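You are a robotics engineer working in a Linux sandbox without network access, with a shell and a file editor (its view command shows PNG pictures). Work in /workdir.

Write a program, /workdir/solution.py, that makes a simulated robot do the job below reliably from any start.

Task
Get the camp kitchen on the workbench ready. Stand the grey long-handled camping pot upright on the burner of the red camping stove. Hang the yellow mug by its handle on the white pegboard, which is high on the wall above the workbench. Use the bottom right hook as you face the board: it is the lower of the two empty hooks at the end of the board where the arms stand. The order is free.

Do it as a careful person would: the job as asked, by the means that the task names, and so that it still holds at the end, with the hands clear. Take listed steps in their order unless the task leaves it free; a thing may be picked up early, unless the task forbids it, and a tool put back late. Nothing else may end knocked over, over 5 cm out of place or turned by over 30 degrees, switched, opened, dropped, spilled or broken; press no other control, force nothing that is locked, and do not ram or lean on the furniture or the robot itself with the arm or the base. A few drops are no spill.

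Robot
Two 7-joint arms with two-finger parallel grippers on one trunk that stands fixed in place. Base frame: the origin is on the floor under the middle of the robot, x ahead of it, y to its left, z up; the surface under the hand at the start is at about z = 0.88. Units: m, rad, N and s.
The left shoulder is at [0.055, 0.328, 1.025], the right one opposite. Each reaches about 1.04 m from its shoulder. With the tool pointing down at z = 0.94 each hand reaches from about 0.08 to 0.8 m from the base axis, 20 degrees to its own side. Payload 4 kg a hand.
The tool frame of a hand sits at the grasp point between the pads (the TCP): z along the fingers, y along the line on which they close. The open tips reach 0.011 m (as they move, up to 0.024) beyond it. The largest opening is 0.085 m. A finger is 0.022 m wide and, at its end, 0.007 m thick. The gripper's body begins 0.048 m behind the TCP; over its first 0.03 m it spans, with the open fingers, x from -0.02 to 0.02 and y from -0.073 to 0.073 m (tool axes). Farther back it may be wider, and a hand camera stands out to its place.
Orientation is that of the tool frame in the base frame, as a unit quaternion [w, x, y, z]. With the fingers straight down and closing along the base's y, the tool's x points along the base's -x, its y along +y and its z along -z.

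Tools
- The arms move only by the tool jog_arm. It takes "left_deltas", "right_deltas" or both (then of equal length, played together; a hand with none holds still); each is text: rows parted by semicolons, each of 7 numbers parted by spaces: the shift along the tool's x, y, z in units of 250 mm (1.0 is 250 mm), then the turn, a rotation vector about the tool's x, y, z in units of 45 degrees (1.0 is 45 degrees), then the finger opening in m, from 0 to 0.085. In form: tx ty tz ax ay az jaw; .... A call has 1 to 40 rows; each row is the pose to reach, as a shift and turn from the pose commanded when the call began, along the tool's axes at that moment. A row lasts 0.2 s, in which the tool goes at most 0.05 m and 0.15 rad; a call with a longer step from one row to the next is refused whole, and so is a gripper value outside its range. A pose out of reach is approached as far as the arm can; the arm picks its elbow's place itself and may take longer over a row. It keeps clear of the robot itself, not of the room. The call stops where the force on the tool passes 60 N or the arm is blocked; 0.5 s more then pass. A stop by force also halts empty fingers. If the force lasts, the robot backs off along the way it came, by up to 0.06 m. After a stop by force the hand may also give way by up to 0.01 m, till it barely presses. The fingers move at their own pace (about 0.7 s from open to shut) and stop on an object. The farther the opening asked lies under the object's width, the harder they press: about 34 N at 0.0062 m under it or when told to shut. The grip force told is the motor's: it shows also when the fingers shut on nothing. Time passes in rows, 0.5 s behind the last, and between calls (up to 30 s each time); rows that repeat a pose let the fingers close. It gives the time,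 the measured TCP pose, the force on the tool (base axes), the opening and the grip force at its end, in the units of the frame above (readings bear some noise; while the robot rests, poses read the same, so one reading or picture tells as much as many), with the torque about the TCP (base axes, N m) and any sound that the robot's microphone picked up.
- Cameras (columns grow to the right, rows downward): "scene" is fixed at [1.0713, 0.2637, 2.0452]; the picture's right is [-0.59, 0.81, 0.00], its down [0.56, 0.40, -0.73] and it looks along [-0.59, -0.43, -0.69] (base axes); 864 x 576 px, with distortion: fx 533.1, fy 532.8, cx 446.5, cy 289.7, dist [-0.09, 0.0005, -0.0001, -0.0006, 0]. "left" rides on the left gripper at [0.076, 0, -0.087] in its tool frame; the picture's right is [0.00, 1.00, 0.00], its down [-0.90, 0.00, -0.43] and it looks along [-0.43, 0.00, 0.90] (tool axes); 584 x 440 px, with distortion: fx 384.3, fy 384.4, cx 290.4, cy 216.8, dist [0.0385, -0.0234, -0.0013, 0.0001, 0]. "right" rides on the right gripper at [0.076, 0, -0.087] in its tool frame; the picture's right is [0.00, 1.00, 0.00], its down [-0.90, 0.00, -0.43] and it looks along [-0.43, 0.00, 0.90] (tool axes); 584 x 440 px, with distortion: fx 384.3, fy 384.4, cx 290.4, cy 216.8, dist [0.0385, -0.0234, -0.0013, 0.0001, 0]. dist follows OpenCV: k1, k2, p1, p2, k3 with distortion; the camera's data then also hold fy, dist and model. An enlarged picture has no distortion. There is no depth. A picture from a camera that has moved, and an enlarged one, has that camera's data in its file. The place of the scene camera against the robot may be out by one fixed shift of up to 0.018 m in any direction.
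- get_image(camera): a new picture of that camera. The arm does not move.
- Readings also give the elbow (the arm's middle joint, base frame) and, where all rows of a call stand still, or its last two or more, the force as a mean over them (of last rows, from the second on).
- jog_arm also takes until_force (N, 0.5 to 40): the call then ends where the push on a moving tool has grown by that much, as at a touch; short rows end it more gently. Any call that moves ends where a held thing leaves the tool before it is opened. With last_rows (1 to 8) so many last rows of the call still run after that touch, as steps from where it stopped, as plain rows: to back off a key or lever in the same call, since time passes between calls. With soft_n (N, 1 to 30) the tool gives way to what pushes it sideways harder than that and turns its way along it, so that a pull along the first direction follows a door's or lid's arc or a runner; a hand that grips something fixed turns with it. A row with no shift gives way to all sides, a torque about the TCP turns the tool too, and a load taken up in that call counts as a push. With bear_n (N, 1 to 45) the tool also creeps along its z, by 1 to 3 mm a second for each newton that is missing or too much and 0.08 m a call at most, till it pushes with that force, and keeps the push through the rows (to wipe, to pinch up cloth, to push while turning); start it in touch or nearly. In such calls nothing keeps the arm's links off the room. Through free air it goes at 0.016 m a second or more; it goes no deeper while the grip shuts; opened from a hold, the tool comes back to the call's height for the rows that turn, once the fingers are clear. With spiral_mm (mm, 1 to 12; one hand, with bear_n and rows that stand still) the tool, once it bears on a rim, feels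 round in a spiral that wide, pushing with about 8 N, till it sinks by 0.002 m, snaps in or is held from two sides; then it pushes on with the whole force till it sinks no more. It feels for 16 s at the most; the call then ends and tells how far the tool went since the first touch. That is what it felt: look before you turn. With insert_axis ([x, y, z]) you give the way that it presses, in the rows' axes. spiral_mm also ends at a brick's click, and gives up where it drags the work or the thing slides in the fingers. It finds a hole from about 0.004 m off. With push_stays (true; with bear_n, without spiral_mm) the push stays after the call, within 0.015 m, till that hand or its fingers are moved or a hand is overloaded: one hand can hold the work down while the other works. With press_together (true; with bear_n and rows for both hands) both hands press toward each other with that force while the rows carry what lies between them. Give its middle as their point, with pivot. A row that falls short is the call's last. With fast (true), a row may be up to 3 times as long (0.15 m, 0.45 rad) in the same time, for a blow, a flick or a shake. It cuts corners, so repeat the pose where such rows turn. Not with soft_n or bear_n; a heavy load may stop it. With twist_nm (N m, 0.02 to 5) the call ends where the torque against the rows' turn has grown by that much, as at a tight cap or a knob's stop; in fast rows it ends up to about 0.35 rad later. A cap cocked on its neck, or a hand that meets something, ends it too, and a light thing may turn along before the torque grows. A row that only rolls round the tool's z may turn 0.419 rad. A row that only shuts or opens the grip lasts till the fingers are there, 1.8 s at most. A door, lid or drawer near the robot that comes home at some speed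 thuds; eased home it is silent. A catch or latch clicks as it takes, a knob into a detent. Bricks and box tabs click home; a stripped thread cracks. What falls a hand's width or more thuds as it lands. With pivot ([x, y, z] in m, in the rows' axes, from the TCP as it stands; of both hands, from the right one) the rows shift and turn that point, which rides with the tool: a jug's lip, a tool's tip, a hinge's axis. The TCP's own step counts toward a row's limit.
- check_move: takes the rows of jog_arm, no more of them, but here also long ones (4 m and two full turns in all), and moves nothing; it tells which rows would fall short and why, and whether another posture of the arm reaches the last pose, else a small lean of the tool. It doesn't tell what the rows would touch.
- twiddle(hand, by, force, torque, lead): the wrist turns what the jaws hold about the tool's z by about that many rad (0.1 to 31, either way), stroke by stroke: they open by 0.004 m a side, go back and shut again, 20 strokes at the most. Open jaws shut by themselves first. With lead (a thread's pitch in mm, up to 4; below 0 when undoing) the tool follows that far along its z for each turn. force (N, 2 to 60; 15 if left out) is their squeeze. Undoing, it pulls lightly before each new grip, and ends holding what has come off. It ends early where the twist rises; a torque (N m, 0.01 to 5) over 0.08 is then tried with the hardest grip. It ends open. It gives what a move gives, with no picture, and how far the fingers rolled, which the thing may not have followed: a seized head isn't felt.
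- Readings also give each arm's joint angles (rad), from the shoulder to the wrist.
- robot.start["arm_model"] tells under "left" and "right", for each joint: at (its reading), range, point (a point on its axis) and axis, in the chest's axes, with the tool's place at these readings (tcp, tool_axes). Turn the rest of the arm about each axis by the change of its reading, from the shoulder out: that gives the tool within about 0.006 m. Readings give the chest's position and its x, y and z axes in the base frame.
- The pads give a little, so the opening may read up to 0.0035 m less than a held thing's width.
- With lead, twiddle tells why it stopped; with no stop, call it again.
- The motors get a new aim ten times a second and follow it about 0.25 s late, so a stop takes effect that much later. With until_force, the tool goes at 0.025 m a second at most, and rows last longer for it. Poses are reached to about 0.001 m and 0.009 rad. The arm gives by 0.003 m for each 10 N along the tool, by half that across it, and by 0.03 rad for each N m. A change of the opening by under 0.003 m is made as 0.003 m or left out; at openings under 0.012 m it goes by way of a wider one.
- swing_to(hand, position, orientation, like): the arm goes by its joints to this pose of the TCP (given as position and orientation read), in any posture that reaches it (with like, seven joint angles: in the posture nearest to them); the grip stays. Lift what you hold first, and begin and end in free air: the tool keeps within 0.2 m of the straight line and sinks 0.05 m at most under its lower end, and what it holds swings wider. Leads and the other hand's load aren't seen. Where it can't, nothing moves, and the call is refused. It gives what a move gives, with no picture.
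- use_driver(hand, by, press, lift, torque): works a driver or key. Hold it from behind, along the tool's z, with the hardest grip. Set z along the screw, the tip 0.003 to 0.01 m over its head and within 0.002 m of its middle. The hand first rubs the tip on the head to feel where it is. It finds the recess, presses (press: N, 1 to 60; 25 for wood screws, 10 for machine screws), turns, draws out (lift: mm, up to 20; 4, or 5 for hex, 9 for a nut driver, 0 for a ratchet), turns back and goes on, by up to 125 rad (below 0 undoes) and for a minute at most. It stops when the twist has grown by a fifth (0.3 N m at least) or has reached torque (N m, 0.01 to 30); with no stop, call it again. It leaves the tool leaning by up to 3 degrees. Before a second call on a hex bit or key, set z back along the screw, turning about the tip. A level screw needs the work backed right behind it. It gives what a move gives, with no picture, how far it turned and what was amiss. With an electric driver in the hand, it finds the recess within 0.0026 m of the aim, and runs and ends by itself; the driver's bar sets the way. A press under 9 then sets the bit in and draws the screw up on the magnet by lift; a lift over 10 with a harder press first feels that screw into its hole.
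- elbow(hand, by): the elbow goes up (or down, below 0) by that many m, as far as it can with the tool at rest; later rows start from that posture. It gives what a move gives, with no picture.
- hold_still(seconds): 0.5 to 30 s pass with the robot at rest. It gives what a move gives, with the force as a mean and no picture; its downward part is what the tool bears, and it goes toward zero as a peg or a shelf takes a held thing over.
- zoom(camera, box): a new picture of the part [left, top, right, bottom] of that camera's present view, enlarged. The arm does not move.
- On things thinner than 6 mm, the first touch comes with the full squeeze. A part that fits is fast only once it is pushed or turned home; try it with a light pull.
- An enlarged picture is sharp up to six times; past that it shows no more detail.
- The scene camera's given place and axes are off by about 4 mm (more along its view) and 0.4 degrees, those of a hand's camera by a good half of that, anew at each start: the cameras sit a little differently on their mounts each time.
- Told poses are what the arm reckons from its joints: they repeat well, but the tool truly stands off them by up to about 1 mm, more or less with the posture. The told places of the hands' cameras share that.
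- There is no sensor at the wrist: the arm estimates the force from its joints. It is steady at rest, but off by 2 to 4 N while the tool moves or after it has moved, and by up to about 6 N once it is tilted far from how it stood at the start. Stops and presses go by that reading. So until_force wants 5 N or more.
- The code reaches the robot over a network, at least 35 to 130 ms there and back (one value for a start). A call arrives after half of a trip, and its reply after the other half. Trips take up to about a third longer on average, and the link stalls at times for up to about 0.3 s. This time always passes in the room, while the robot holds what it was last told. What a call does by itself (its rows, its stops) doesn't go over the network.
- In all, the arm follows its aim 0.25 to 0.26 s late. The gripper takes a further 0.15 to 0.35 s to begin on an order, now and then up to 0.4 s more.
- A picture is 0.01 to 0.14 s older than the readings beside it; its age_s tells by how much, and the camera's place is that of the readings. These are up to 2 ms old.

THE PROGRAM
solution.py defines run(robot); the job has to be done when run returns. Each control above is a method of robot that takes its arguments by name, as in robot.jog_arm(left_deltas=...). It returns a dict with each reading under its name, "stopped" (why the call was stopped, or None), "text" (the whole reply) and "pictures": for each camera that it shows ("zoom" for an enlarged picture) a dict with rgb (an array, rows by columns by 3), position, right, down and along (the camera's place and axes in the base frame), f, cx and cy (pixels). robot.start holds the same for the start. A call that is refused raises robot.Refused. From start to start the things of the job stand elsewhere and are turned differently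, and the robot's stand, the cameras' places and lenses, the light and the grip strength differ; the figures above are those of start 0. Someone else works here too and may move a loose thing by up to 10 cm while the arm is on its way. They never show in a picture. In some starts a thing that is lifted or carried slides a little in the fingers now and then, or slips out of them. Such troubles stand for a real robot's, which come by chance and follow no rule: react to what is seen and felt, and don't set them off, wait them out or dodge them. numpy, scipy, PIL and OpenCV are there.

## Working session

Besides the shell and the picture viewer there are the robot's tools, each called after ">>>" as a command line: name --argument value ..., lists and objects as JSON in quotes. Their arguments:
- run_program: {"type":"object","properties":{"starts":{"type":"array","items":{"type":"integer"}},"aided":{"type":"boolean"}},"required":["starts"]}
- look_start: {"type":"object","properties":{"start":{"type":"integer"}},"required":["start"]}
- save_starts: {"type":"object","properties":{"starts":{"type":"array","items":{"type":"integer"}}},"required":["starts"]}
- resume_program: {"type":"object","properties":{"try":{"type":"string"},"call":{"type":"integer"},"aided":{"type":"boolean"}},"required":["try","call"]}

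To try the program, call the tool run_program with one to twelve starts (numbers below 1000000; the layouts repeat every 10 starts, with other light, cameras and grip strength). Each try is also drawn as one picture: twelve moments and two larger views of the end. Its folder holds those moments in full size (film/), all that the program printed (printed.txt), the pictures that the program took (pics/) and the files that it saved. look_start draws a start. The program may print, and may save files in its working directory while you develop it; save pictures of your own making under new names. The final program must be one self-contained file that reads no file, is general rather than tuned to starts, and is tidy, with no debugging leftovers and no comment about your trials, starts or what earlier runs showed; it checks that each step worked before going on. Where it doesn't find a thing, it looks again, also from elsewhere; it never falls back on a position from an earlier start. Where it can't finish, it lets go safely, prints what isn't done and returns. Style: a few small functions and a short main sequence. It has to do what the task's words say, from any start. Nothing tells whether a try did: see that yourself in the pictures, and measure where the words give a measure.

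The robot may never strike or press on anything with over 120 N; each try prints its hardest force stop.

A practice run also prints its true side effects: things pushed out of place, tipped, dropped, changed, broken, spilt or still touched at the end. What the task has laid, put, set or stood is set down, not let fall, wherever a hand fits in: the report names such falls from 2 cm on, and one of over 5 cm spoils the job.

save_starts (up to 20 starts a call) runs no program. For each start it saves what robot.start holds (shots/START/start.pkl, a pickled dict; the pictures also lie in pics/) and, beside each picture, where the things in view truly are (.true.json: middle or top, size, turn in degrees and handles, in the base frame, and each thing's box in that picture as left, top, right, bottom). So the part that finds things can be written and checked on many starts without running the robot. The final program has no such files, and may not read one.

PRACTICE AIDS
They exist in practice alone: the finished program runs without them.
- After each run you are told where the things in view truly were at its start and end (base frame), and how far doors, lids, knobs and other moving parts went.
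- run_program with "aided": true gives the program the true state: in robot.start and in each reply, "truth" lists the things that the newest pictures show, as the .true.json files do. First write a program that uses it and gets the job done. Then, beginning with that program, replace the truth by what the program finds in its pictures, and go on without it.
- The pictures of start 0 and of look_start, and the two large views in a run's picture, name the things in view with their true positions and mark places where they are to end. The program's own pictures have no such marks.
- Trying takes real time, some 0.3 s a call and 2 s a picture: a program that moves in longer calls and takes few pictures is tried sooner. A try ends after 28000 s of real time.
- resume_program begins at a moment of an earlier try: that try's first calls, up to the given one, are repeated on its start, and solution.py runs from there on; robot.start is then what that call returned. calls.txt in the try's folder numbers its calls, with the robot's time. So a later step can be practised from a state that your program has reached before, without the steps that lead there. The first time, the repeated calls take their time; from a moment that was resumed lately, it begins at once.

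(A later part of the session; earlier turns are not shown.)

```bash
cd /workdir; cat dev/job.py
```

```text
# ---------------------------------------------------------------- looking

WALL_SIDE = -0.44
REST = pose((0.45, -0.25, 1.15)) @ hand(0, 0)
BENCH_POINTS = [np.array([x, y, BENCH]) for x, y in ((0.42, -0.2), (0.55, -0.42), (0.72, -0.15), (0.55, 0), (0.3, -0.35))]
FACING_WALL = pose(rotation=frame(-X, Z)) @ hand(-50, 60, 0)
BELOW_WALL = pose((0.54, -0.3, 1.38)) @ turn(X, 20) @ FACING_WALL
WALL_VIEWS = [BELOW_WALL] + [pose(position) @ turn(Z, -10) @ turn(X, 25) @ FACING_WALL
                             for position in ((0.58, -0.38, 1.47), (0.54, -0.34, 1.54), (0.62, -0.3, 1.48))]


def viewpoints(point):
    """Reachable poses for a look at a point on the bench that keep off the wall; the steepest come first."""
    leans = range(int(np.interp(point[0], (0.45, 0.75), (15, 45))), 70, 10)
    poses = [hovering(aimed(hand(azimuth, lean), point, 0.33)) for lean in leans for azimuth in (-35, -80, 10)]
    return [T for T in poses if posture(T) is not None and placed(T, HAND_POINTS[OPEN])[:, 1].min() > WALL_SIDE]


def hunches(arm, thing):
    """Points worth a look: where the thing last was, where the scene camera sees it, then the whole bench."""
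    for T in arm.places[thing][-1:]:
        yield placed(T, thing.middle)
    scene = View(arm.robot.get_image(camera="scene")["pictures"]["scene"])
    yield placed(search(thing, [scene], [pose()], SLID_AND_TURNED)[0], thing.middle)
    yield from BENCH_POINTS


def locate(arm, thing):
    """The pose of a thing on the bench, from two pictures taken from different sides."""
    for point in hunches(arm, thing):
        arm.swing(next(iter(viewpoints(point)), REST))
        views = [arm.look()]
        T, quality = recognise(thing, views)
        if quality > GOOD_FIT / 2:
            arm.swing(next((other for other in viewpoints(placed(T, thing.middle)) if apart(other, arm.tool)[1] > 28), REST))
            views.append(arm.look())
            T, quality = recognise(thing, views)
            if quality > GOOD_FIT:
                if placed(T, thing.points)[:, 2].min() < BENCH:
                    T = refine(thing, views, skimming(T, thing.points, 0), SLID)[0]
                for view in views:
                    arm.survey(view.without(thing, T))
                arm.places[thing].append(T)
                return T
    raise Hopeless("it was not to be seen on the bench")


def calibrate(arm, pictures):
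    """Finds how far the hand camera is off its told place, from where the open fingertips show."""
    views = [View(picture, inv(tool)) for picture, tool in pictures]
    for view in views:
        view.clear[int(0.85 * len(view.clear)):] = 0
    T, quality = refine(fingers(arm.width), views, pose(), SHIFTED, (0.002, 0.001))
    if quality > GOOD_FIT and norm(T[:3, 3]) < 0.01:
        arm.camera_shift = -T[:3, 3]


def measure_hook(arm, guess):
    """The hook's pose from two close, enlarged pictures, and the fit's quality."""
    middle = placed(guess, (0, -0.037, -0.017))
    plain, enlarged = [], []
    for lean in (42, 8):
        arm.swing(aimed(turn(X, lean) @ FACING_WALL, middle, 0.24))
        picture = arm.picture()
        u, v = View(picture).project(middle).astype(int).tolist()
        plain.append((picture, arm.tool))
        enlarged.append((arm.picture([u - 120, v - 90, u + 120, v + 90]), arm.tool))
    arm.swing(BELOW_WALL)
    calibrate(arm, plain)
    views = [View(picture, pose(tool[:3, :3] @ arm.camera_shift)) for picture, tool in enlarged]
    return refine(HOOK, views, guess, UPRIGHT)


def find_hook(arm):
    """The two-pronged hook at the near end of the pegboard; its origin lies between the prongs' tips."""
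    places = grid(np.arange(0.45, 0.85, 0.004), np.arange(-0.72, -0.42, 0.005), np.arange(1.35, 1.7, 0.004))
    arm.swing(REST)
    arm.swing(pose((0.52, -0.25, 1.2)) @ hand(-60, 50, 0))
    views = []
    for T in WALL_VIEWS:
        arm.swing(T)
        views.append(arm.look())
        if len(views) > 1:
            fits = [refine(HOOK, views, pose(place), SHIFTED, (0.003,)) for place in likely_places(HOOK, views, places, 3)]
            hook, quality = max(fits, key=lambda fit: fit[1])
            if quality > GOOD_FIT:
                hook, quality = measure_hook(arm, hook)
                if quality > 1.4 * GOOD_FIT:
                    return hook
    raise Hopeless("it was not to be seen")


def grip_now(arm, thing, grip):
    """The tool's pose in the held thing's frame as the camera shows it, since things slide in the fingers."""
    views = [arm.view(arm.picture(), inv(arm.tool))]
    fits = [refine(thing, views, inv(raised(grip, slide)), BETWEEN_PADS) for slide in (0, 0.02)]
    T, quality = max(fits, key=lambda fit: fit[1])
    return inv(T) if quality > GOOD_FIT / 2 else grip


# ---------------------------------------------------------------- taking and putting

CLEARANCE, NEAR = 0.035, 0.15


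def opening_for(grip):
    """A grip is the tool's pose in the thing's frame: round the body if on its axis, else a pinch on the wall."""
    return PINCH if norm(grip[:2, 3]) > 0.02 else OPEN


def effort(arm, T, grip):
    """How awkward a grip on a thing at T is; infinite if it cannot be reached from above, clear of the wall."""
    tool = T @ grip
    before = backed(tool, 0.06)
    crowding = arm.crowding(tool, opening_for(grip)) + arm.crowding(before, opening_for(grip)) / 2
    if crowding == np.inf or any(posture(step) is None for step in (tool, before, hovering(before), hovering(tool))):
        return np.inf
    if backed(tool, HAND)[1, 3] < min(T[1, 3] + 0.015, WALL_SIDE + 0.06):
        return np.inf
    from_wall_side = max(tool[1, 2], 0)
    failures = sum(alike(tool, other, 0.015, 20) for other in arm.failed_grips)
    return crowding + (180 - tilt(tool)) / 20 + 20 * from_wall_side + 8 * failures


def roll_along(way, grip):
    """How far the wrist rolls while a held thing goes a way; infinite if the arm cannot follow it."""
    postures = [posture(T @ grip) for A, B in zip(way[:1] + way, way) for T in between(A, B, np.inf, 45)]
    if any(angles is None for angles in postures):
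        return np.inf
    steps = abs(np.diff(postures, axis=0)[:, 6])
    return steps.sum() if np.all(steps < 2) else np.inf


def plan(arm, way, grips, goals):
    """The easiest grip and goal for moving a thing along a way and on; both are offered with costs of their own."""
    grips = [(cost + effort(arm, way[0], grip), grip) for cost, grip in grips]
    grips = [(cost, grip) for cost, grip in grips if cost < np.inf and roll_along(way, grip) < np.inf]
    pairs = sorted(((a + b, grip, goal) for a, grip in grips for b, goal in goals), key=lambda pair: pair[0])
    least, best = np.inf, None
    for cost, grip, goal in pairs:
        if cost >= least:
            break
        cost += effort(arm, goal, grip) / 2
        if cost < least:
            cost += roll_along([way[-1], goal], grip) / 2
        if cost < least:
            least, best = cost, (grip, goal)
    if best is None:
        raise Hopeless("it is out of reach")
    return best


def take(arm, thing, T, grip):
    """Closes in on a thing, looking again at each stage, grips it and lifts it a little."""
    arm.failed_grips.append(T @ grip)
    arm.open(opening_for(grip))
    arm.swing(hovering(backed(T @ grip, 0.06)))
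    for distance in (0.06, 0.035, 0):
        if arm.glide(backed(T @ grip, distance), step=0.01, until_force=7):
            raise Setback("something is in the hand's way")
        if distance:
            seen, quality = refine(thing, [arm.look()], T, SLID)
            if quality < GOOD_FIT / 2 or apart(seen, T)[0] > 0.01:
                raise Setback("it is not where it was")
            across = arm.tool[:3, 1]
            T = pose(across * (across @ (seen - T)[:3, 3])) @ T
    arm.shut()
    arm.failed_grips.pop()
    arm.glide(raised(arm.tool, 0.015), step=0.005)


def carry(arm, grip, *stations, **options):
    """Takes the held thing straight through these poses of its own, and tells whether it was stopped."""
    legs = zip((arm.tool @ inv(grip),) + stations, stations)
    return arm.glide(*[T @ grip for A, B in legs for T in between(A, B, 0.02, 6.5)], **options)


def check_grip(arm, thing, grip):
    if not alike(grip_now(arm, thing, grip), grip, 0.015, 20):
        raise Setback("it slid in the fingers")


def set_down(arm, goal):
    """Lowers the held thing onto a tool pose, and tells whether something then bears it."""
    arm.glide(raised(goal, CLEARANCE))
    for _ in range(5):
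        height = arm.tool[2, 3]
        if not arm.glide(raised(goal, -0.02), step=0.003, until_force=5):
            break
        if arm.tool[2, 3] < goal[2, 3] + 0.004 or arm.tool[2, 3] > height - 0.002:
            return True
    return False


def let_go(arm):
    """Opens the fingers, draws them back and goes clear of the bench and the wall."""
    arm.open(arm.opening)
    clear = backed(arm.tool, 0.06)
    arm.glide(clear, step=0.01)
    if clear[2, 3] > BELOW_WALL[2, 3]:
        arm.swing(BELOW_WALL)
    else:
        arm.glide(hovering(clear))
    arm.open(OPEN)


def put(arm, thing, grip, goal):
    if not set_down(arm, goal @ grip):
        raise Setback("nothing bore it where it was to stand")
    arm.places[thing].append(goal)
    let_go(arm)


def back_off(arm):
    """After a setback, puts back what the hand still holds and lets go."""
    with suppress(Setback):
        if arm.taken_at is not None and norm((arm.tool - arm.taken_at)[:2, 3]) > NEAR:
            arm.glide(hovering(arm.tool))
            arm.swing(hovering(arm.taken_at))
    with suppress(Setback):
        if arm.taken_at is not None:
            set_down(arm, arm.taken_at)
    with suppress(Setback):
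        let_go(arm)


# ---------------------------------------------------------------- the pot

POT_GRIPS = [(abs(around) / 25 + (around < 0), turn(Z, around) @ pose((0.066, 0, 0.057)) @ hand(way, lean))
             for around in (36, -36, 72, -72, 120, -120) for way in (-90, 90) for lean in (0, 15, 30)]


def follow_burner(arm, pot):
    """The burner's pose, at or near where it was, from the last two views, in which the pot hides most of it."""
    burner = arm.places[BURNER][-1]
    views = [view.without(POT_BULK, pot) for view, _ in arm.surveys[-2:]]
    seen, quality = refine(BURNER, views, burner, SLID_AND_TURNED)
    if quality < GOOD_FIT / 2:
        shifts = np.arange(-0.11, 0.11, 0.008)
        guesses = [pose(shift) @ burner @ turn(Z, degrees) for shift in grid(shifts, shifts, [0]) for degrees in (-20, 0, 20)]
        seen, quality = refine(BURNER, views, max(guesses, key=Match(BURNER, views, burner[:3, 3], 0.01).score), SLID_AND_TURNED)
    arm.places[BURNER].append(seen if quality > GOOD_FIT / 2 else burner)
    return arm.places[BURNER][-1]


def stand_pot(arm):
    """Tells whether the pot stands on the burner, and puts it there if not, with its handle turned from the aisle."""
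    pot = locate(arm, POT)
    burner = follow_burner(arm, pot) if arm.places[BURNER] and pot[2, 3] > BENCH + 0.05 else locate(arm, BURNER)
    if tilt(pot) < 5 and apart(pot, burner)[0] < 0.015:
        arm.tops["pot"] = placed(pot, np.linspace((0.06, 0, 0.1), (0.195, 0, 0.1), 10))
        return True
    arm.tops.pop("pot", None)
    goals = [((170 - degrees) / 30, pose(burner[:3, 3]) @ turn(Z, degrees)) for degrees in range(-10, 171, 20)]
    grip, goal = plan(arm, [pot], POT_GRIPS, goals)
    take(arm, POT, pot, grip)
    drawn_back = pose(-0.025 * pot[:3, 0] * (1, 1, 0)) @ arm.tool @ inv(grip)
    over = raised(goal, CLEARANCE)
    half_turned = pose(drawn_back[:3, 3], blend(drawn_back, over, 0.5)[:3, :3])
    carry(arm, grip, drawn_back, raised(half_turned, max(over[2, 3] - drawn_back[2, 3], 0)))
    check_grip(arm, POT, grip)
    carry(arm, grip, over)
    put(arm, POT, grip, goal)
    return False


# ---------------------------------------------------------------- a low way across the bench

CELL = 0.002
CAN_HEIGHT, CAN_SHOULDER = 0.122, 0.005
NARROW, WIDE = 0.038, 0.055


def lacking(views, cue, points):
    """Where on a map two views or more show something, and none shows what passes a colour test."""
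    passing = np.max([view.sample(view.evidence(cue), points) for view in views], 0)
    showing = np.sum([view.sample(view.clear, points) for view in views], 0)
    return binary_opening(binary_closing((passing < 0.5) & (showing > 1), iterations=4), iterations=3)


def bench_map(arm, mug, spot):
    """Points on the bench between the mug and a spot, and how far each is from the red stove and the cans."""
    start = placed(mug, MUG.middle) * (1, 1, 0) + BENCH * Z
    views = []
    for share, aside in ((0.35, 0), (0.35, -0.12), (0.65, -0.12), (0.65, 0)):
        arm.swing(next(iter(viewpoints(start + share * (spot - start) + aside * Y)), REST))
        views.append(arm.look().without(MUG, mug))
    low, high = np.minimum(start, spot) - 0.2, np.maximum(start, spot) + 0.2
    points = np.dstack(np.meshgrid(np.arange(low[0], high[0], CELL), np.arange(low[1], high[1], CELL), BENCH))
    stove, lids = lacking(views, not_red, points + 0.03 * Z), lacking(views, coloured, points + CAN_HEIGHT * Z)
    stove[:, [0, -1]] = True
    arm.tops["cans"] = points[lids][::10] + CAN_HEIGHT * Z
    room = np.minimum(distance_transform_edt(~stove), distance_transform_edt(~lids) - CAN_SHOULDER / CELL)
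    return points.reshape(-1, 3), room * CELL


def roomy_path(points, room, start, end):
    """A path over a map that keeps off things, the bench's edge and the wall, and the room at its points."""
    columns = room.shape[1]
    inwards = max(start[1], end[1]) + CELL - points[:, 1]
    cost = 1 + np.exp((WIDE - room.ravel()) / 0.005) + np.where(inwards < 0, 1e6, inwards / 0.03)
    steps = {1: 1, columns - 1: 1.41, columns: 1, columns + 1: 1.41}
    graph = diags([length * (cost[k:] + cost[:-k]) for k, length in steps.items()], list(steps))
    first, last = (norm(points - point, axis=1).argmin() for point in (start, end))
    onward = dijkstra(graph, directed=False, indices=last, return_predecessors=True)[1]
    path = [first]
    while path[-1] != last:
        path.append(onward[path[-1]])
    return gaussian_filter1d(points[path], 3, axis=0, mode="nearest")[::5], room.ravel()[path][::5]


def low_way(arm, mug, spot):
    """Poses that take the mug low over the bench to a spot, handle first through a gap, and the grips that suit."""
    middle = placed(mug, MUG.middle)
    if norm((middle - spot)[:2]) < NEAR:
        return [mug, pose(spot - middle) @ mug], MUG_GRIPS
    path, room = roomy_path(*bench_map(arm, mug, spot), middle, spot)
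    if room[5:].min() > WIDE:
        return [pose(point - middle) @ mug for point in path], MUG_GRIPS
    gap = round(np.average(np.arange(len(path)), weights=np.exp(-room / 0.002)))
    if room.min() < NARROW or tilt(mug) > 12:
        return [], []
    onward = path[min(gap + 2, len(path) - 1)] - path[max(gap - 2, 0)]
    twist = heading(inv(turn(Z, heading(mug))) @ pose(rotation=frame(Z, onward)))
    shares = np.interp(np.arange(len(path)), (max(gap - 17, 0), max(gap, 1)), (0, 1))
    return [pose(point) @ turn(Z, heading(mug) + share * twist) for point, share in zip(path, shares)], TRAILING_GRIPS


# ---------------------------------------------------------------- the mug

HANDLE_BAR = np.array([0.0713, 0, 0.05])
WALL = pose((0.038, 0, 0.077))
HANG_GRIP = pose(0.075 * Z) @ hand(-50, 60, 0)
READY = turn(Z, -15)
CRADLE = turn(X, 30) @ FACING_WALL
HAND_AND_MUG = np.vstack([HAND_POINTS[OPEN], placed(inv(HANG_GRIP), MUG.points)])
TRAILING_GRIPS = [(abs(around - 180) / 10, turn(Z, around) @ WALL @ backed(hand(way, lean, 0), 0.013))
                  for around in range(160, 201, 5) for way in (-90, 90) for lean in range(15, 36, 5)]
MUG_GRIPS = [(0, pose(np.interp(lean, (65, 115), (0.075, 0.025)) * Z) @ hand(around, lean, roll))
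             for around in range(-50, 51, 10) for lean in (20, 30, 35, 40, 45, 50, 60, 75, 90, 105, 120, 135) for roll in (0, 180)]
MUG_GRIPS += [(8, turn(Z, around) @ WALL @ backed(hand(way, lean), 0.013))
              for around in range(45, 316, 15) for way in (-90, 90) for lean in (15, 30)]
MUG_GRIPS += [(15, pose(0.095 * Z) @ hand(around, 75, roll)) for around in range(60, 301, 20) for roll in (0, 180)]
THREADING = [(0.02, 0.026, 30), (-0.003, 0.017, 30), (-0.022, -0.001, 30), (-0.032, -0.001, 0)]


def mug_goals(mug, spot):
    """Poses at a free spot for the mug, the cheaper the nearer they bring it to being ready for hanging."""
    goals = [(abs(offset) * 20 + abs(degrees) / 30 + 5 * (abs(degrees) > 15), pose(spot + offset * X) @ READY @ turn(Z, degrees))
             for offset in (-0.02, 0, 0.02) for degrees in range(-180, 180, 15)]
    if tilt(mug) > 45:
        lying = [pose(0.041 * Z) @ turn(Y, 90) @ turn(Z, side) @ pose(-0.048 * Z) for side in (-60, 60)]
        goals += [(9 + abs(degrees - 90) / 30, pose(spot) @ turn(Z, degrees) @ T) for degrees in range(-90, 270, 30) for T in lying]
    return goals


def carry_low(arm, mug, spot, goals):
    """Moves the mug to one of the goals without lifting it far; tells whether there was a way for that."""
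    way, grips = low_way(arm, mug, spot)
    way = [skimming(T, MUG.points, CLEARANCE) for T in way]
    if grips is TRAILING_GRIPS:
        goals = [(cost, goal) for cost, goal in goals if apart(goal, way[-1])[1] < 68]
    try:
        grip, goal = plan(arm, [mug] + way, grips, goals)
    except Hopeless:
        return False
    take(arm, MUG, mug, grip)
    way += [skimming(T, MUG.points, CLEARANCE) for T in between(way[-1], goal, 0.02, 15)]
    if arm.glide(*[T @ grip for T in way], step=0.02, until_force=10):
        carry_high(arm, goal @ grip)
    put(arm, MUG, grip, goal)
    return True


def carry_high(arm, goal):
    here, there = hovering(arm.tool), hovering(goal)
    arm.glide(here, blend(here, there, 0.75), step=0.04)
    arm.swing(there)


def move_mug(arm, mug, spot):
    """Takes the mug to a free spot and sets it down, turned for the hanging grip."""
    goals = mug_goals(mug, spot)
    if not carry_low(arm, mug, spot, goals):
        grip, goal = plan(arm, [mug], MUG_GRIPS, goals)
        take(arm, MUG, mug, grip)
        carry_high(arm, goal @ grip)
        put(arm, MUG, grip, goal)


def at_hook(hook, out, up, lean):
    """The mug's pose with its handle's bar so far out from and above the prongs' tips."""
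    return hook @ pose((0, out, up)) @ turn(X, lean) @ pose(rotation=frame(-X, Z)) @ pose(-HANDLE_BAR)


def thread_mug(arm, hook):
    """Slips the held mug's handle over the prongs, and tells whether they then bear it."""
    arm.swing(at_hook(hook, 0.05, 0.03, 30) @ HANG_GRIP)
    grip = grip_now(arm, MUG_BY_WALL, HANG_GRIP)
    way = [at_hook(hook, 0.05, 0.03, 30) @ grip]
    arm.glide(way[0])
    for station in THREADING:
        if arm.glide(at_hook(hook, *station) @ grip, step=0.005, degrees=3.5, until_force=6):
            break
        way.append(arm.tool)
    else:
        if arm.glide(raised(arm.tool, -0.02), step=0.001, until_force=5):
            return True
    arm.glide(*way[::-1], step=0.005, degrees=3.5)
    return False


def hangs(arm, hook):
    """Whether the camera shows the mug with its handle over the prongs."""
    mug, quality = refine(MUG_BY_WALL, [arm.look()], at_hook(hook, -0.032, -0.012, 0), ANYHOW)
    return quality > GOOD_FIT and norm(placed(inv(hook) @ mug, MUG.middle) - (0, -0.04, -0.083)) < 0.035


def cradle_mug(arm, mug, spot):
    """Takes the mug and turns it on its side just over the bench, so that it goes up resting on the lower finger."""
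    take(arm, MUG, mug, HANG_GRIP)
    arm.glide(*[skimming(T, HAND_AND_MUG, CLEARANCE) for T in between(arm.tool, pose(spot) @ CRADLE, 0.02, 6.5)])
    check_grip(arm, MUG, HANG_GRIP)
    arm.glide(hovering(arm.tool))
    arm.swing(pose((0.55, -0.33, 1.4)) @ CRADLE)


def hang_mug(arm, hook, spot):
    """Hangs the mug and tells so, or first moves it to a free spot if it does not stand ready there."""
    mug = locate(arm, MUG)
    if not alike(mug, pose(spot) @ READY, 0.05, 25):
        move_mug(arm, mug, spot)
        return False
    cradle_mug(arm, mug, spot)
    if not any(thread_mug(arm, hook) for _ in range(3)):
        arm.swing(BELOW_WALL)
        raise Setback("its handle did not go over the hook")
    arm.open(OPEN)
    arm.glide(backed(arm.tool, 0.03), step=0.005)
    arm.glide(backed(arm.tool, 0.08), step=0.02)
    if not hangs(arm, hook):
        raise Setback("it did not stay on the hook")
    arm.swing(BELOW_WALL)
    return True


# ---------------------------------------------------------------- the job

def persist(arm, what, step, *arguments):
    """Repeats a step, each time from a new look, until it has a result; None if it cannot be done."""
    reason = "too many tries went wrong"
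    for _ in range(25):
        try:
            result = step(arm, *arguments)
            if result is not False:
                return result
        except (Setback, arm.robot.Refused) as setback:
            print(f"Setback, {what}: {setback}")
            back_off(arm)
        except Hopeless as hopeless:
            reason = hopeless
            break
    print(f"NOT DONE, {what}: {reason}")
    return None


def run(robot):
    arm = Arm(robot)
    hook = persist(arm, "finding the hook", find_hook)
    pot_stands = persist(arm, "standing the pot on the burner", stand_pot)
    if hook is None or not pot_stands:
        print("NOT DONE, hanging the mug: that needs the hook, and the room where the pot stood")
        return
    spot = arm.places[POT][0][:3, 3] * (1, 1, 0) + 0.03 * X + BENCH * Z
    persist(arm, "hanging the mug", hang_mug, hook, spot)
    persist(arm, "checking the pot", stand_pot)
```

```bash
cd /workdir; cat dev/geo.py dev/vis.py
```

```text
"""Stands the camping pot on the stove's burner and hangs the mug on the pegboard, with the right arm.

Things are found by fitting their outlines to pictures of the hand camera. Poses are 4 x 4 matrices; those
of the pot and the mug have their origin in the middle of the bottom and their x axis towards the handle.
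"""
from collections import defaultdict
from contextlib import suppress

import cv2
import numpy as np
from numpy.linalg import inv, norm
from scipy.ndimage import binary_closing, binary_opening, distance_transform_edt, gaussian_filter1d
from scipy.optimize import minimize
from scipy.sparse import diags
from scipy.sparse.csgraph import dijkstra
from scipy.spatial.transform import Rotation

X, Y, Z = np.eye(3)
BENCH = 0.88


# ---------------------------------------------------------------- geometry

def frame(z, x):
    """The rotation with this z axis whose x axis lies nearest to x."""
    z = z / norm(z)
    y = np.cross(z, x)
    y = y / norm(y)
    return np.column_stack([np.cross(y, z), y, z])


def pose(position=(0, 0, 0), rotation=np.eye(3)):
    T = np.eye(4)
    T[:3, :3], T[:3, 3] = rotation, position
    return T


def turn(axis, degrees):
    return pose(rotation=Rotation.from_rotvec(np.radians(degrees) * axis).as_matrix())


def placed(T, points):
    return np.asarray(points) @ T[:3, :3].T + T[:3, 3]


def heading(T):
    return np.degrees(np.arctan2(T[1, 0], T[0, 0]))


def tilt(T):
    return np.degrees(np.arccos(np.clip(T[2, 2], -1, 1)))


def apart(A, B):
    """Distance in m and angle in degrees between two poses."""
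    return norm(A[:3, 3] - B[:3, 3]), np.degrees(Rotation.from_matrix(A[:3, :3].T @ B[:3, :3]).magnitude())


def alike(A, B, distance, degrees):
    return np.all(np.less(apart(A, B), (distance, degrees)))


def grid(xs, ys, zs):
    return np.stack(np.meshgrid(xs, ys, zs), -1).reshape(-1, 3)


def ring(radius, height, count=40):
    a = np.arange(count) * 2 * np.pi / count
    return np.column_stack([radius * np.cos(a), radius * np.sin(a), np.full(count, height)])


def tube(path, radius):
    """Convex pieces of a round bar that follows a path."""
    path = np.array(path, float)
    return [np.vstack([placed(pose(end, frame(b - a, X + 2 * Y + Z)), ring(radius, 0, 10)) for end in (a, b)])
            for a, b in zip(path, path[1:])]


# ---------------------------------------------------------------- what things look like

def yellow(r, g, b):
    return (g - b - 0.7 * abs(r - g - 0.2) - 0.4) / 0.35


def warm(r, g, b):
    return (r - b - np.percentile(r - b, 20) - 0.08) / 0.1


def grey(r, g, b):
    return (0.62 - abs(r - b - 0.05) - np.maximum(r - 2 * g + b, 0)) / 0.5


def not_red(r, g, b):
    return (0.45 + abs(g - b) - (r - g)) / 0.4


def thin_and_dark(r, g, b):
    return cv2.morphologyEx(g, cv2.MORPH_BLACKHAT, np.ones((25, 25))) / 0.16 - 0.1


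def wood(r, g, b):
    return np.float32((abs(r - g - 0.2) < 0.22) & (g - b > 0.1))


def coloured(r, g, b):
    cast = np.median(np.append((r - b)[wood(r, g, b) > 0], 0.6)) - 0.6
    return np.float32(abs(r - b - cast) > 0.28)


def dark(r, g, b):
    return (5.1 - r) / 1.0


class Thing:
    """A shape made of convex pieces, with the colour test that sets it off from its surroundings."""

    def __init__(self, cue, pieces, inside=None, outside=None, opening=None, heights=(BENCH,), falls=()):
        self.cue, self.opening = cue, opening
        self.inside, self.outside = inside, outside  # sample points for a quick search
        self.heights, self.falls = heights, list(falls)  # where its origin may be, and how it may lie
        self.points = np.vstack(pieces)
        self.cuts = np.cumsum([len(piece) for piece in pieces])[:-1]
        self.middle = pieces[0].mean(0)


MUG_HANDLE = np.array([(40, 0, 77.5), (57, 0, 77.5), (67, 0, 73.5), (71.3, 0, 64),
                       (71.3, 0, 40), (68, 0, 30.5), (60, 0, 25), (40, 0, 20)]) / 1000
MUG_SHAPE = [np.vstack([ring(0.0375, 0), ring(0.04, 0.008), ring(0.04, 0.095)])] + tube(MUG_HANDLE, 0.0053)
MUG = Thing(yellow, MUG_SHAPE, opening=ring(0.037, 0.095),
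            inside=np.vstack([ring(0.037, z, 12) for z in (0.02, 0.055, 0.09)]), outside=ring(0.1, 0.05, 12),
            falls=[pose(0.095 * Z) @ turn(X, 180)]
            + [pose(0.041 * Z) @ turn(Z, a) @ turn(Y, 90) @ pose(-0.048 * Z) for a in range(0, 360, 45)])
MUG_BY_WALL = Thing(warm, MUG_SHAPE, opening=MUG.opening)
POT = Thing(grey, [ring(0.0698, 0.08)] + tube([(0.07, 0, 0.07), (0.18, 0, 0.079)], 0.0065),
            inside=np.vstack([ring(0.06, 0.08, 24), ring(0.03, 0.08, 8)]), outside=ring(0.083, 0.08, 24),
            heights=(BENCH, BENCH + 0.05, BENCH + 0.1),
            falls=[turn(Z, a) @ pose(0.03 * Z) @ turn(Y, 35) for a in range(0, 360, 90)])
POT_BULK = Thing(grey, [np.vstack([ring(0.075, 0), ring(0.075, 0.083)])] + tube([(0.07, 0, 0.07), (0.18, 0, 0.079)], 0.01))
BURNER = Thing(not_red, [ring(0.035, -0.019)]
               + [placed(turn(Z, a), grid([0.041, 0.0995], [-0.002, 0.002], [-0.027, -0.002])) for a in range(0, 360, 60)],
               inside=ring(0.02, -0.019, 8), outside=np.vstack([ring(0.06, -0.027, 13), ring(0.1, -0.027, 13)]),
               heights=(BENCH + 0.103,))
PRONG = np.array([(0, 0, 0), (0, -0.009, -0.0176), (0, -0.089, -0.021)])
WIRE = np.array([a + (b - a) * s for a, b in zip(PRONG, PRONG[1:]) for s in (0.1, 0.3, 0.5, 0.7, 0.9)])
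HOOK = Thing(thin_and_dark, tube(PRONG + 0.011 * X, 0.0024) + tube(PRONG - 0.011 * X, 0.0024),
             inside=np.vstack([WIRE + x * X for x in (-0.011, 0.011)]),
             outside=np.vstack([WIRE[1::2] + x * X for x in (-0.02, 0, 0.02)]))


def fingers(opening, margin=0.0):
    """The two fingers in the tool frame, fattened by a margin."""
    half, tip = opening / 2, 0.0227 - 0.013 * (opening / 0.085) ** 2 + margin
    pad = grid([-0.0096 - margin, 0.0096 + margin], [half - margin, half + 0.0077 + margin], [tip - 0.037, tip])
    back = grid([-0.0098 - margin, 0.0098 + margin], [half + 0.004, half + 0.0118 + margin], [tip - 0.04, tip - 0.009])
    link = grid([-0.014, 0.014], [half, half + 0.04], [tip - 0.07, tip - 0.037])
    return Thing(dark, [piece * (1, side, 1) for side in (1, -1) for piece in (pad, back, link)[:3 if margin else 2]])


# ---------------------------------------------------------------- finding things in pictures

class View:
    """An undistorted picture, placed in the frame that `frame_change` takes the base frame to."""

    def __init__(self, picture, frame_change=pose()):
        f = picture["f"]
        self.K = np.array([[f, 0, picture["cx"]], [0, picture.get("fy", f), picture["cy"]], [0, 0, 1]])
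        self.eye = placed(frame_change, picture["position"])
        self.axes = frame_change[:3, :3] @ np.column_stack([picture[axis] for axis in ("right", "down", "along")])
        dist = np.array(picture.get("dist", np.zeros(5)))
        maps = cv2.initUndistortRectifyMap(self.K, dist, None, self.K, picture["rgb"].shape[1::-1], cv2.CV_32FC1)
        rgb = cv2.remap(np.float32(picture["rgb"]), *maps, cv2.INTER_LINEAR, borderMode=cv2.BORDER_REPLICATE)
        self.logs = cv2.split(np.log(cv2.GaussianBlur(rgb, (0, 0), 0.6) + 0.1 * rgb.mean()))
        self.clear = cv2.remap(np.ones(rgb.shape[:2], np.float32), *maps, cv2.INTER_NEAREST)

    def project(self, points):
        q = (points - self.eye) @ (self.axes @ self.K.T)
        return q[..., :2] / np.maximum(q[..., 2:], 0.01)

    def pixels_per_metre(self, point):
        return self.K[0, 0] / norm(point - self.eye)

    def sample(self, image, points):
        """The image's values where the points show; 0 outside of it."""
        u, v = np.moveaxis(np.rint(self.project(points)).astype(int), -1, 0)
        rows, columns = image.shape
        return image[v % rows, u % columns] * ((u >= 0) & (u < columns) & (v >= 0) & (v < rows))

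    def evidence(self, cue):
        return np.clip(cue(*self.logs), 0, 1) * self.clear

    def contrast(self, image, sigma):
        around, weight = (cv2.GaussianBlur(a, (0, 0), sigma) for a in (image * self.clear, self.clear))
        return (image - around / (weight + 1e-6)) * self.clear

    def paint(self, thing, T, hollow=True):
        """The pixels that would pass the thing's colour test if it had the pose T."""
        mask = np.zeros(self.clear.shape, np.uint8)
        for piece in np.split(np.int32(16 * self.project(placed(T, thing.points))), thing.cuts):
            cv2.fillConvexPoly(mask, cv2.convexHull(piece), 1, shift=4)
        if hollow and thing.opening is not None and (self.eye - T[:3, 3]) @ T[:3, 2] > thing.opening[0, 2]:
            cv2.fillConvexPoly(mask, np.int32(16 * self.project(placed(T, thing.opening))), 0, shift=4)
        return mask

    def without(self, thing, T):
        """Leaves out of account what a known thing covers."""
        self.clear *= 1 - self.paint(thing, T, hollow=False)
        return self


class Match:
    """How well a thing's outline agrees with some views, for edges about `width` m wide."""

    def __init__(self, thing, views, near, width):
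        self.thing, self.views = thing, views
        self.scales = [view.pixels_per_metre(near) for view in views]
        self.sigmas = [max(width * scale, 2.5) for scale in self.scales]
        self.edges = [view.contrast(view.evidence(thing.cue), sigma) for view, sigma in zip(views, self.sigmas)]

    def score(self, T):
        masks = [view.paint(self.thing, T) for view in self.views]
        return sum(cv2.mean(edge, mask)[0] * cv2.countNonZero(mask) / (scale * sigma)
                   for edge, mask, scale, sigma in zip(self.edges, masks, self.scales, self.sigmas))

    def quality(self, T):
        """1 for a sharp, perfect match of the outline, about 0 for none."""
        ideal = sum(abs(view.contrast(np.float32(view.paint(self.thing, T)), sigma)).sum() / (scale * sigma)
                    for view, scale, sigma in zip(self.views, self.scales, self.sigmas))
        return 2 * self.score(T) / (ideal + 0.02)

    def spin(self, T):
        """The best turn of the thing about its own axis."""
        return max((T @ turn(Z, degrees) for degrees in range(0, 360, 4)), key=self.score)

    def climb(self, T, free, step):
        """The best pose near T; `free` picks from the shifts along x, y, z and the turns about them."""
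        middle = placed(T, self.thing.middle)

        def nudged(values):
            move = np.zeros(6)
            move[free] = values
            return pose(middle + move[:3], Rotation.from_rotvec(move[3:] / 0.1).as_matrix()) @ pose(-middle) @ T

        start = np.zeros(len(free))
        options = dict(initial_simplex=np.vstack([start, step * np.eye(len(free))]), xatol=abs(step) / 20, fatol=1)
        return nudged(minimize(lambda values: -self.score(nudged(values)), start, method="Nelder-Mead", options=options).x)


SLID, SLID_AND_TURNED, SHIFTED, UPRIGHT, ANYHOW = [0, 1], [0, 1, 5], [0, 1, 2], [0, 1, 2, 5], [0, 1, 2, 3, 4, 5]
BETWEEN_PADS = [0, 2, 4]


def likely_places(thing, views, places, count):
    """The few places, well apart, where the thing's colour stands out most."""
    score = np.zeros(len(places))
    for view in views:
        image = cv2.GaussianBlur(view.evidence(thing.cue), (0, 0), 1)
        inside, outside, seen = (sum(view.sample(layer, places + point) for point in points) for layer, points in
                                 ((image, thing.inside), (image, thing.outside), (view.clear, thing.outside)))
        score += inside / len(thing.inside) - (outside + 1) / (seen + 1)
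    for _ in range(count):
        best = places[score.argmax()]
        score[norm(places - best, axis=1) < 0.04] = -np.inf
        yield best


def refine(thing, views, T, free, widths=(0.008, 0.003)):
    """A close fit from a fair guess, and its quality."""
    for width in widths:
        match = Match(thing, views, T[:3, 3], width)
        for step in (width, -width, width / 2):
            T = match.climb(T, free, step)
    return T, match.quality(T)


def search(thing, views, stances, free):
    """The best fit of a thing anywhere over the bench, starting from these stances, and its quality."""
    places = grid(np.arange(0.15, 1.05, 0.008), np.arange(-0.7, 0.3, 0.008), thing.heights)
    fits = []
    for place in likely_places(thing, views, places, 2):
        rough, close = (Match(thing, views, place, width) for width in (0.015, 0.006))
        poses = [rough.climb(rough.spin(pose(place) @ stance), SLID_AND_TURNED, 0.015) for stance in stances]
        poses = [close.climb(close.spin(close.climb(T, free, 0.008)), free, 0.006) for T in poses]
        fits.append(refine(thing, views, close.spin(max(poses, key=close.score)), free, (0.003,)))
    return max(fits, key=lambda fit: fit[1])


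def recognise(thing, views):
    """A thing's pose and the fit's quality; it counts as standing unless a fallen pose fits clearly better."""
    standing = search(thing, views, [pose()], UPRIGHT)
    fallen = search(thing, views, [pose()] + thing.falls, ANYHOW) if thing.falls else standing
    return fallen if tilt(fallen[0]) > 8 and fallen[1] > 1.1 * standing[1] else standing
```

```bash
cd /workdir; cat dev/arm.py dev/dbg.py; cat dev/show.py
```

```text
# ---------------------------------------------------------------- the right arm

OPEN, PINCH = 0.085, 0.04
HELD_WIDTHS = {OPEN: (0.07, 0.083), PINCH: (0.001, 0.014)}
GOOD_FIT = 0.3
GLARE = np.log(250)
CLUTTER_TOP = BENCH + 0.135
HOVER = BENCH + 0.24
SHOULDER = np.array([0.055, -0.328, 1.025])
UPPER_ARM, FOREARM, HAND = 0.421, 0.314, 0.309
JOINT_LIMITS = np.array([2.99, 2.14, 2.99, 2.47, 2.99, 1.98, 2.99])
HAND_POINTS = {jaw: np.vstack([grid([-0.012, 0.012], [-jaw / 2 - 0.014, jaw / 2 + 0.014], [0.012]),
                               grid([-0.022, 0.022], [-jaw / 4 - 0.055, jaw / 4 + 0.055], [-0.035, -0.07]),
                               ring(0.05, -0.11, 8), ring(0.05, -0.17, 8), ring(0.055, -0.24, 8),
                               grid([0.098], [-0.025, 0.025], [-0.08]), grid([0.095], [-0.05, 0.05], [-0.135])])
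               for jaw in (OPEN, PINCH)}


class Setback(Exception):
    """A step went wrong in a way that a new look and a new try may mend."""


class Hopeless(Exception):
    """A step cannot be done."""


def hand(azimuth, lean, roll=180):
    """The tool pointing down, leant towards an azimuth; the camera is on top, or below with roll 0."""
    return turn(Z, azimuth) @ turn(Y, 180 - lean) @ turn(Z, roll)


def aimed(attitude, point, distance):
    """The tool pose from which the hand camera sees a point in the middle of its picture."""
    return pose(point) @ attitude @ pose(-np.array([0.076, 0, -0.087]) - distance * np.array([-0.43, 0, 0.9]))


def backed(T, distance):
    return T @ pose(-distance * Z)


def raised(T, height):
    return pose(height * Z) @ T


def skimming(T, points, clearance):
    """The pose moved up or down until the lowest of some points in its frame is so far above the bench."""
    return raised(T, BENCH + clearance - placed(T, points)[:, 2].min())


def hovering(T):
    """The pose lifted clear of the things on the bench, and drawn in a little if the arm's reach asks for that."""
    T = raised(T, max(HOVER - T[2, 3], 0))
    wrist = backed(T, HAND)[:3, 3] - SHOULDER
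    excess = np.clip(1.15 * (norm(wrist) - 0.715), 0, 0.08)
    return pose(-excess * wrist * (1, 1, 0) / norm(wrist[:2])) @ T


def blend(A, B, share):
    """The pose that share of the straight way from A to B."""
    twist = Rotation.from_matrix(A[:3, :3].T @ B[:3, :3]).as_rotvec()
    return pose(A[:3, 3] + share * (B - A)[:3, 3], A[:3, :3] @ Rotation.from_rotvec(share * twist).as_matrix())


def between(A, B, step, degrees):
    """Poses on the straight way from A to B, at most a step in m and so many degrees apart."""
    count = int(max(np.divide(apart(A, B), (step, degrees)))) + 1
    return [blend(A, B, (index + 1) / count) for index in range(count)]


def posture(T):
    """Joint angles for a tool pose with the elbow up and away from the wall, or None if it is out of reach."""
    wrist = backed(T, HAND)[:3, 3] - SHOULDER
    cosine = (wrist @ wrist - UPPER_ARM ** 2 - FOREARM ** 2) / (2 * UPPER_ARM * FOREARM)
    if abs(cosine) > 0.96:
        return None
    bend = np.degrees(np.arccos(cosine))
    rise = np.degrees(np.arctan2(FOREARM * np.sqrt(1 - cosine ** 2), UPPER_ARM + FOREARM * cosine))
    for swivel in (50, 40, 60, 30, 70):
        upper = pose(rotation=frame(wrist, -Z)) @ turn(Z, -swivel) @ turn(Y, -rise)
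        a, b, c = euler(turn(Z, 180) @ upper @ turn(Z, 180))
        d, e, f = euler(inv(upper @ turn(Y, bend)) @ T @ turn(Z, 180))
        angles = np.array([a, -b, -c, np.radians(bend), -d, e, -f])
        if np.all(abs(angles) < JOINT_LIMITS):
            return angles
    return None


def euler(T):
    """A rotation as turns about z, y and z."""
    return np.arctan2(T[1, 2], T[0, 2]), np.radians(tilt(T)), np.arctan2(T[2, 1], -T[2, 0])


class Arm:
    """Moves the right arm, watches what it holds and remembers what its camera saw."""

    def __init__(self, robot):
        self.robot = robot
        self.jaw, self.opening, self.taken_at = OPEN, OPEN, None
        self.camera_shift = np.zeros(3)
        self.surveys, self.tops, self.failed_grips, self.places = [], {}, [], defaultdict(list)
        self.note(robot.start)

    def note(self, reply):
        """Takes in a reply's readings, and tells whether the move was cut short."""
        w, x, y, z = reply["right_orientation"]
        self.tool = pose(reply["right_position"], Rotation.from_quat([x, y, z, w]).as_matrix())
        self.width, self.joints = reply["right_width"], reply["right_joint angles"]
        stopped = reply.get("stopped") or ""
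        if self.taken_at is not None and (self.width < 0.8 * HELD_WIDTHS[self.opening][0] or "left the tool" in stopped):
            self.taken_at = None
            raise Setback("it slipped out of the fingers")
        return bool(stopped)

    def glide(self, *waypoints, step=0.03, degrees=7, **options):
        """Goes straight through the waypoints, and tells whether it was stopped on the way."""
        path = [T for A, B in zip((self.tool,) + waypoints, waypoints) for T in between(A, B, step, degrees)]
        for first in range(0, len(path), 40):
            moves = [inv(self.tool) @ T for T in path[first:first + 40]]
            rows = [[*move[:3, 3] / 0.25, *Rotation.from_matrix(move[:3, :3]).as_rotvec() / (np.pi / 4), self.jaw] for move in moves]
            text = ";".join(" ".join("%.5f" % value for value in row) for row in rows)
            if self.note(self.robot.jog_arm(right_deltas=text, **options)):
                return True
        return False

    def swing(self, goal):
        """Goes through free air in short swings, each of which sets the elbow anew."""
        for T in between(self.tool, goal, 0.25, np.inf):
            x, y, z, w = Rotation.from_matrix(T[:3, :3]).as_quat()
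            like = self.joints if posture(T) is None else posture(T).tolist()
            try:
                reply = self.robot.swing_to(hand="right", position=T[:3, 3].tolist(), orientation=[w, x, y, z], like=like)
                stopped = self.note(reply)
            except self.robot.Refused:
                half_roll = turn(Z, np.degrees(self.joints[6] - like[6]) / 2)
                stopped = self.glide(self.tool @ half_roll, T)
            if stopped:
                break
        if not alike(self.tool, goal, 0.015, 5):
            raise Setback("the arm did not get there")

    def open(self, opening):
        self.jaw, self.opening, self.taken_at = opening, opening, None
        self.glide(self.tool)

    def shut(self):
        self.jaw = 0.0
        self.glide(self.tool)
        narrowest, widest = HELD_WIDTHS[self.opening]
        if not narrowest < self.width < widest:
            raise Setback("the fingers did not close on it")
        self.taken_at = self.tool

    def picture(self, box=None):
        if box is None:
            return self.robot.get_image(camera="right")["pictures"]["right"]
        return self.robot.zoom(camera="right", box=box)["pictures"]["zoom"]

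    def view(self, picture, frame_change=pose()):
        """A picture from where the hand is, with the camera's place corrected and the fingers left out."""
        view = View(picture, frame_change @ pose(self.tool[:3, :3] @ self.camera_shift))
        return view.without(fingers(self.width, 0.004), frame_change @ self.tool)

    def look(self):
        return self.view(self.picture())

    def survey(self, view):
        """Notes where a view shows wood (1), something else (-1) or nothing to go by (0)."""
        bare = cv2.morphologyEx(view.evidence(wood), cv2.MORPH_OPEN, np.ones((15, 15)))
        self.surveys.append((view, np.where(view.logs[1] > GLARE, bare, 2 * bare - view.clear)))

    def crowding(self, T, opening):
        """How much of the hand, at this pose, lies under known tops of things, or over places never seen bare."""
        points = placed(T, HAND_POINTS[opening])
        if points[:, 2].min() < BENCH + 0.004:
            return np.inf
        ground = points * (1, 1, 0) + BENCH * Z
        seen = np.array([view.sample(signs, spots) for view, signs in self.surveys for spots in (points, ground)])
        taken = (seen.max(0) < 1) & (seen.min(0) < 0)
        offsets = points[:, None] - np.vstack([np.empty((0, 3)), *self.tops.values()])
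        under = np.any((norm(offsets[..., :2], axis=2) < 0.02) & (offsets[..., 2] < 0.01), 1)
        return np.where(points[:, 2] < CLUTTER_TOP, 2, 0.1) @ taken + 4 * under.sum()


# ================= practice wrapper (not part of the final program)
import pickle, sys, traceback, builtins
_run = run
_log = open("log.txt", "w")
_now = {"n": 0, "reply": None, "calls": 0}
def _say(*a):
    builtins.print(*a, file=_log, flush=True)
def _p(T):
    return "(%.4f %.4f %.4f y%.0f t%.0f)" % (*T[:3, 3], heading(T), tilt(T))
def _fmt(v):
    if isinstance(v, np.ndarray) and v.shape == (4, 4): return _p(v)
    if isinstance(v, tuple): return " ".join(map(_fmt, v))
    if isinstance(v, (float, np.floating)): return "%.2f" % v
    return str(v)
def _truth(r):
    return " ".join("%s%s y%s t%s" % (t["name"][-3:], t["centre"], t["yaw"], t["tilt"]) for t in r.get("truth") or [] if t["name"] in ("mug", "camping pot")) + _cans(r)
_first = {}
def _cans(r):
    out = ""
    for t in r.get("truth") or []:
        if "can" in t["name"] and "tilt" in t and "crusher" not in t["name"] or t["name"] == "butane table stove":
            key = min(_first, key=lambda k: norm(np.subtract(k, t["centre"])), default=None)
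            if key is None or norm(np.subtract(key, t["centre"])) > 0.035:
                _first[tuple(t["centre"])] = 1
            elif norm(np.subtract(key, t["centre"])) > 0.0015:
                out += " MOVED %s %s" % (t["name"][-6:], np.round(np.subtract(t["centre"], key), 3).tolist())
                del _first[key]; _first[tuple(t["centre"])] = 1
    return out
class _Robot:
    def __init__(s, robot):
        s._r, s.start, s.Refused = robot, robot.start, robot.Refused
    def __getattr__(s, name):
        def call(**kw):
            who = [f.name for f in traceback.extract_stack()[:-1] if f.name not in ("call", "wrapped", "<genexpr>", "picture")][-2:]
            try:
                r = getattr(s._r, name)(**kw)
            except s.Refused as e:
                _say("   REFUSED", name, who, e); raise
            _now["calls"] += 1
            if "right_orientation" in r:
                _now["reply"] = r
            q = _now["reply"] or s.start
            w, x, y, z = q["right_orientation"]
            tool = pose(q["right_position"], Rotation.from_quat([x, y, z, w]).as_matrix())
            if name in ("get_image", "zoom"):
                _now["n"] += 1
                pic = dict(r["pictures"]["zoom" if name == "zoom" else kw["camera"]])
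                pic.update(truth=r.get("truth"), tool=(tool[:3, 3], tool[:3, :3]), width=q["right_width"])
                pickle.dump(pic, open("%02d_%s.pkl" % (_now["n"], "_".join(who)), "wb"))
                _say("   #%d pic %02d" % (_now["calls"], _now["n"]), *who, _truth(r))
            else:
                _say("   #%d t%.0f" % (_now["calls"], r["time_s"]), *who, _p(tool), "w", r["right_width"], "q", np.round(r["right_joint angles"], 1).tolist(), "e%.2f" % r["right_elbow"][1], "F", r["right_contact_force"], _truth(r), ("STOP " + r["stopped"][:90]) if r["stopped"] else "")
            return r
        return call
def _trace(name):
    f = globals()[name]
    def wrapped(*a, **k):
        out = f(*a, **k)
        who = traceback.extract_stack()[-2].name
        if not (name == "refine" and who in ("search", "find_hook")):
            _say(name, "in", who, "->", _fmt(out))
        return out
    globals()[name] = wrapped
_low_way = low_way
def low_way(*a):
    way, grips = _low_way(*a)
    _say("low_way", len(way), len(grips), " ".join("%.0f,%.0f,%.0f" % (T[0, 3] * 1000, T[1, 3] * 1000, heading(T)) for T in way[::3]))
    return way, grips
for _n in ("refine", "recognise", "plan", "hangs", "thread_mug", "grip_now"):
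    _trace(_n)
def print(*a):
    _say("PRINT", *a); builtins.print(*a)
def run(robot):
    try:
        _run(_Robot(robot))
    except Exception:
        _say(traceback.format_exc()); builtins.print(traceback.format_exc()[-300:])
import sys,pickle,cv2,numpy as np
out,cols,w=sys.argv[1],int(sys.argv[2]),int(sys.argv[3])
ims=[]
for f in sys.argv[4:]:
    im=pickle.load(open(f,'rb'))['rgb'][...,::-1].copy() if f.endswith('pkl') else cv2.imread(f)
    h=int(w*0.75); s=min(w/im.shape[1],h/im.shape[0]); im=cv2.resize(im,None,fx=s,fy=s,interpolation=cv2.INTER_AREA)
    c=np.zeros((h,w,3),np.uint8); c[:im.shape[0],:im.shape[1]]=im[:h,:w]
    cv2.putText(c,'/'.join(f.split('/')[-2:])[-32:-4],(3,13),0,0.45,(255,0,255),1); ims.append(c)
while len(ims)%cols: ims.append(np.zeros_like(ims[0]))
cv2.imwrite(out,np.vstack([np.hstack(ims[i:i+cols]) for i in range(0,len(ims),cols)]))
```

```bash
cd /workdir; R=runs/026_start45; python dev/show.py /tmp/a.png 3 480 $R/16_*.pkl $R/17_*.pkl $R/18_*.pkl $R/19_*.pkl $R/20_*.pkl $R/22_*.pkl; grep -n "#51\|#50" $R/log.txt | cut -c1-500; grep -n "^ *5[01] " $R/calls.txt | cut -c1-400
```

```text
66:   #50 t118 locate swing (0.5985 -0.3243 1.1353 y-32 t146) w 0.0851 q [-2.2, -0.7, -1.8, 1.2, -0.3, 1.3, -0.4] e-0.10 F [-1.2, -0.3, 0.2] pot[0.524, -0.466, 1.026] y-140.0 t0 mug[0.83, -0.239, 0.936] y-90.0 t0 
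67:   #51 t121 locate swing (0.7383 -0.3806 1.1251 y-79 t115) w 0.0832 q [-2.6, -1.1, -2.1, 0.7, 0.2, 1.4, -1.4] e-0.11 F [-36.7, 11.3, -0.9] pot[0.524, -0.466, 1.026] y-140.0 t0 mug[0.83, -0.239, 0.936] y-90.0 t0 
50:50 117.8 s swing_to
51:51 121.3 s swing_to
```

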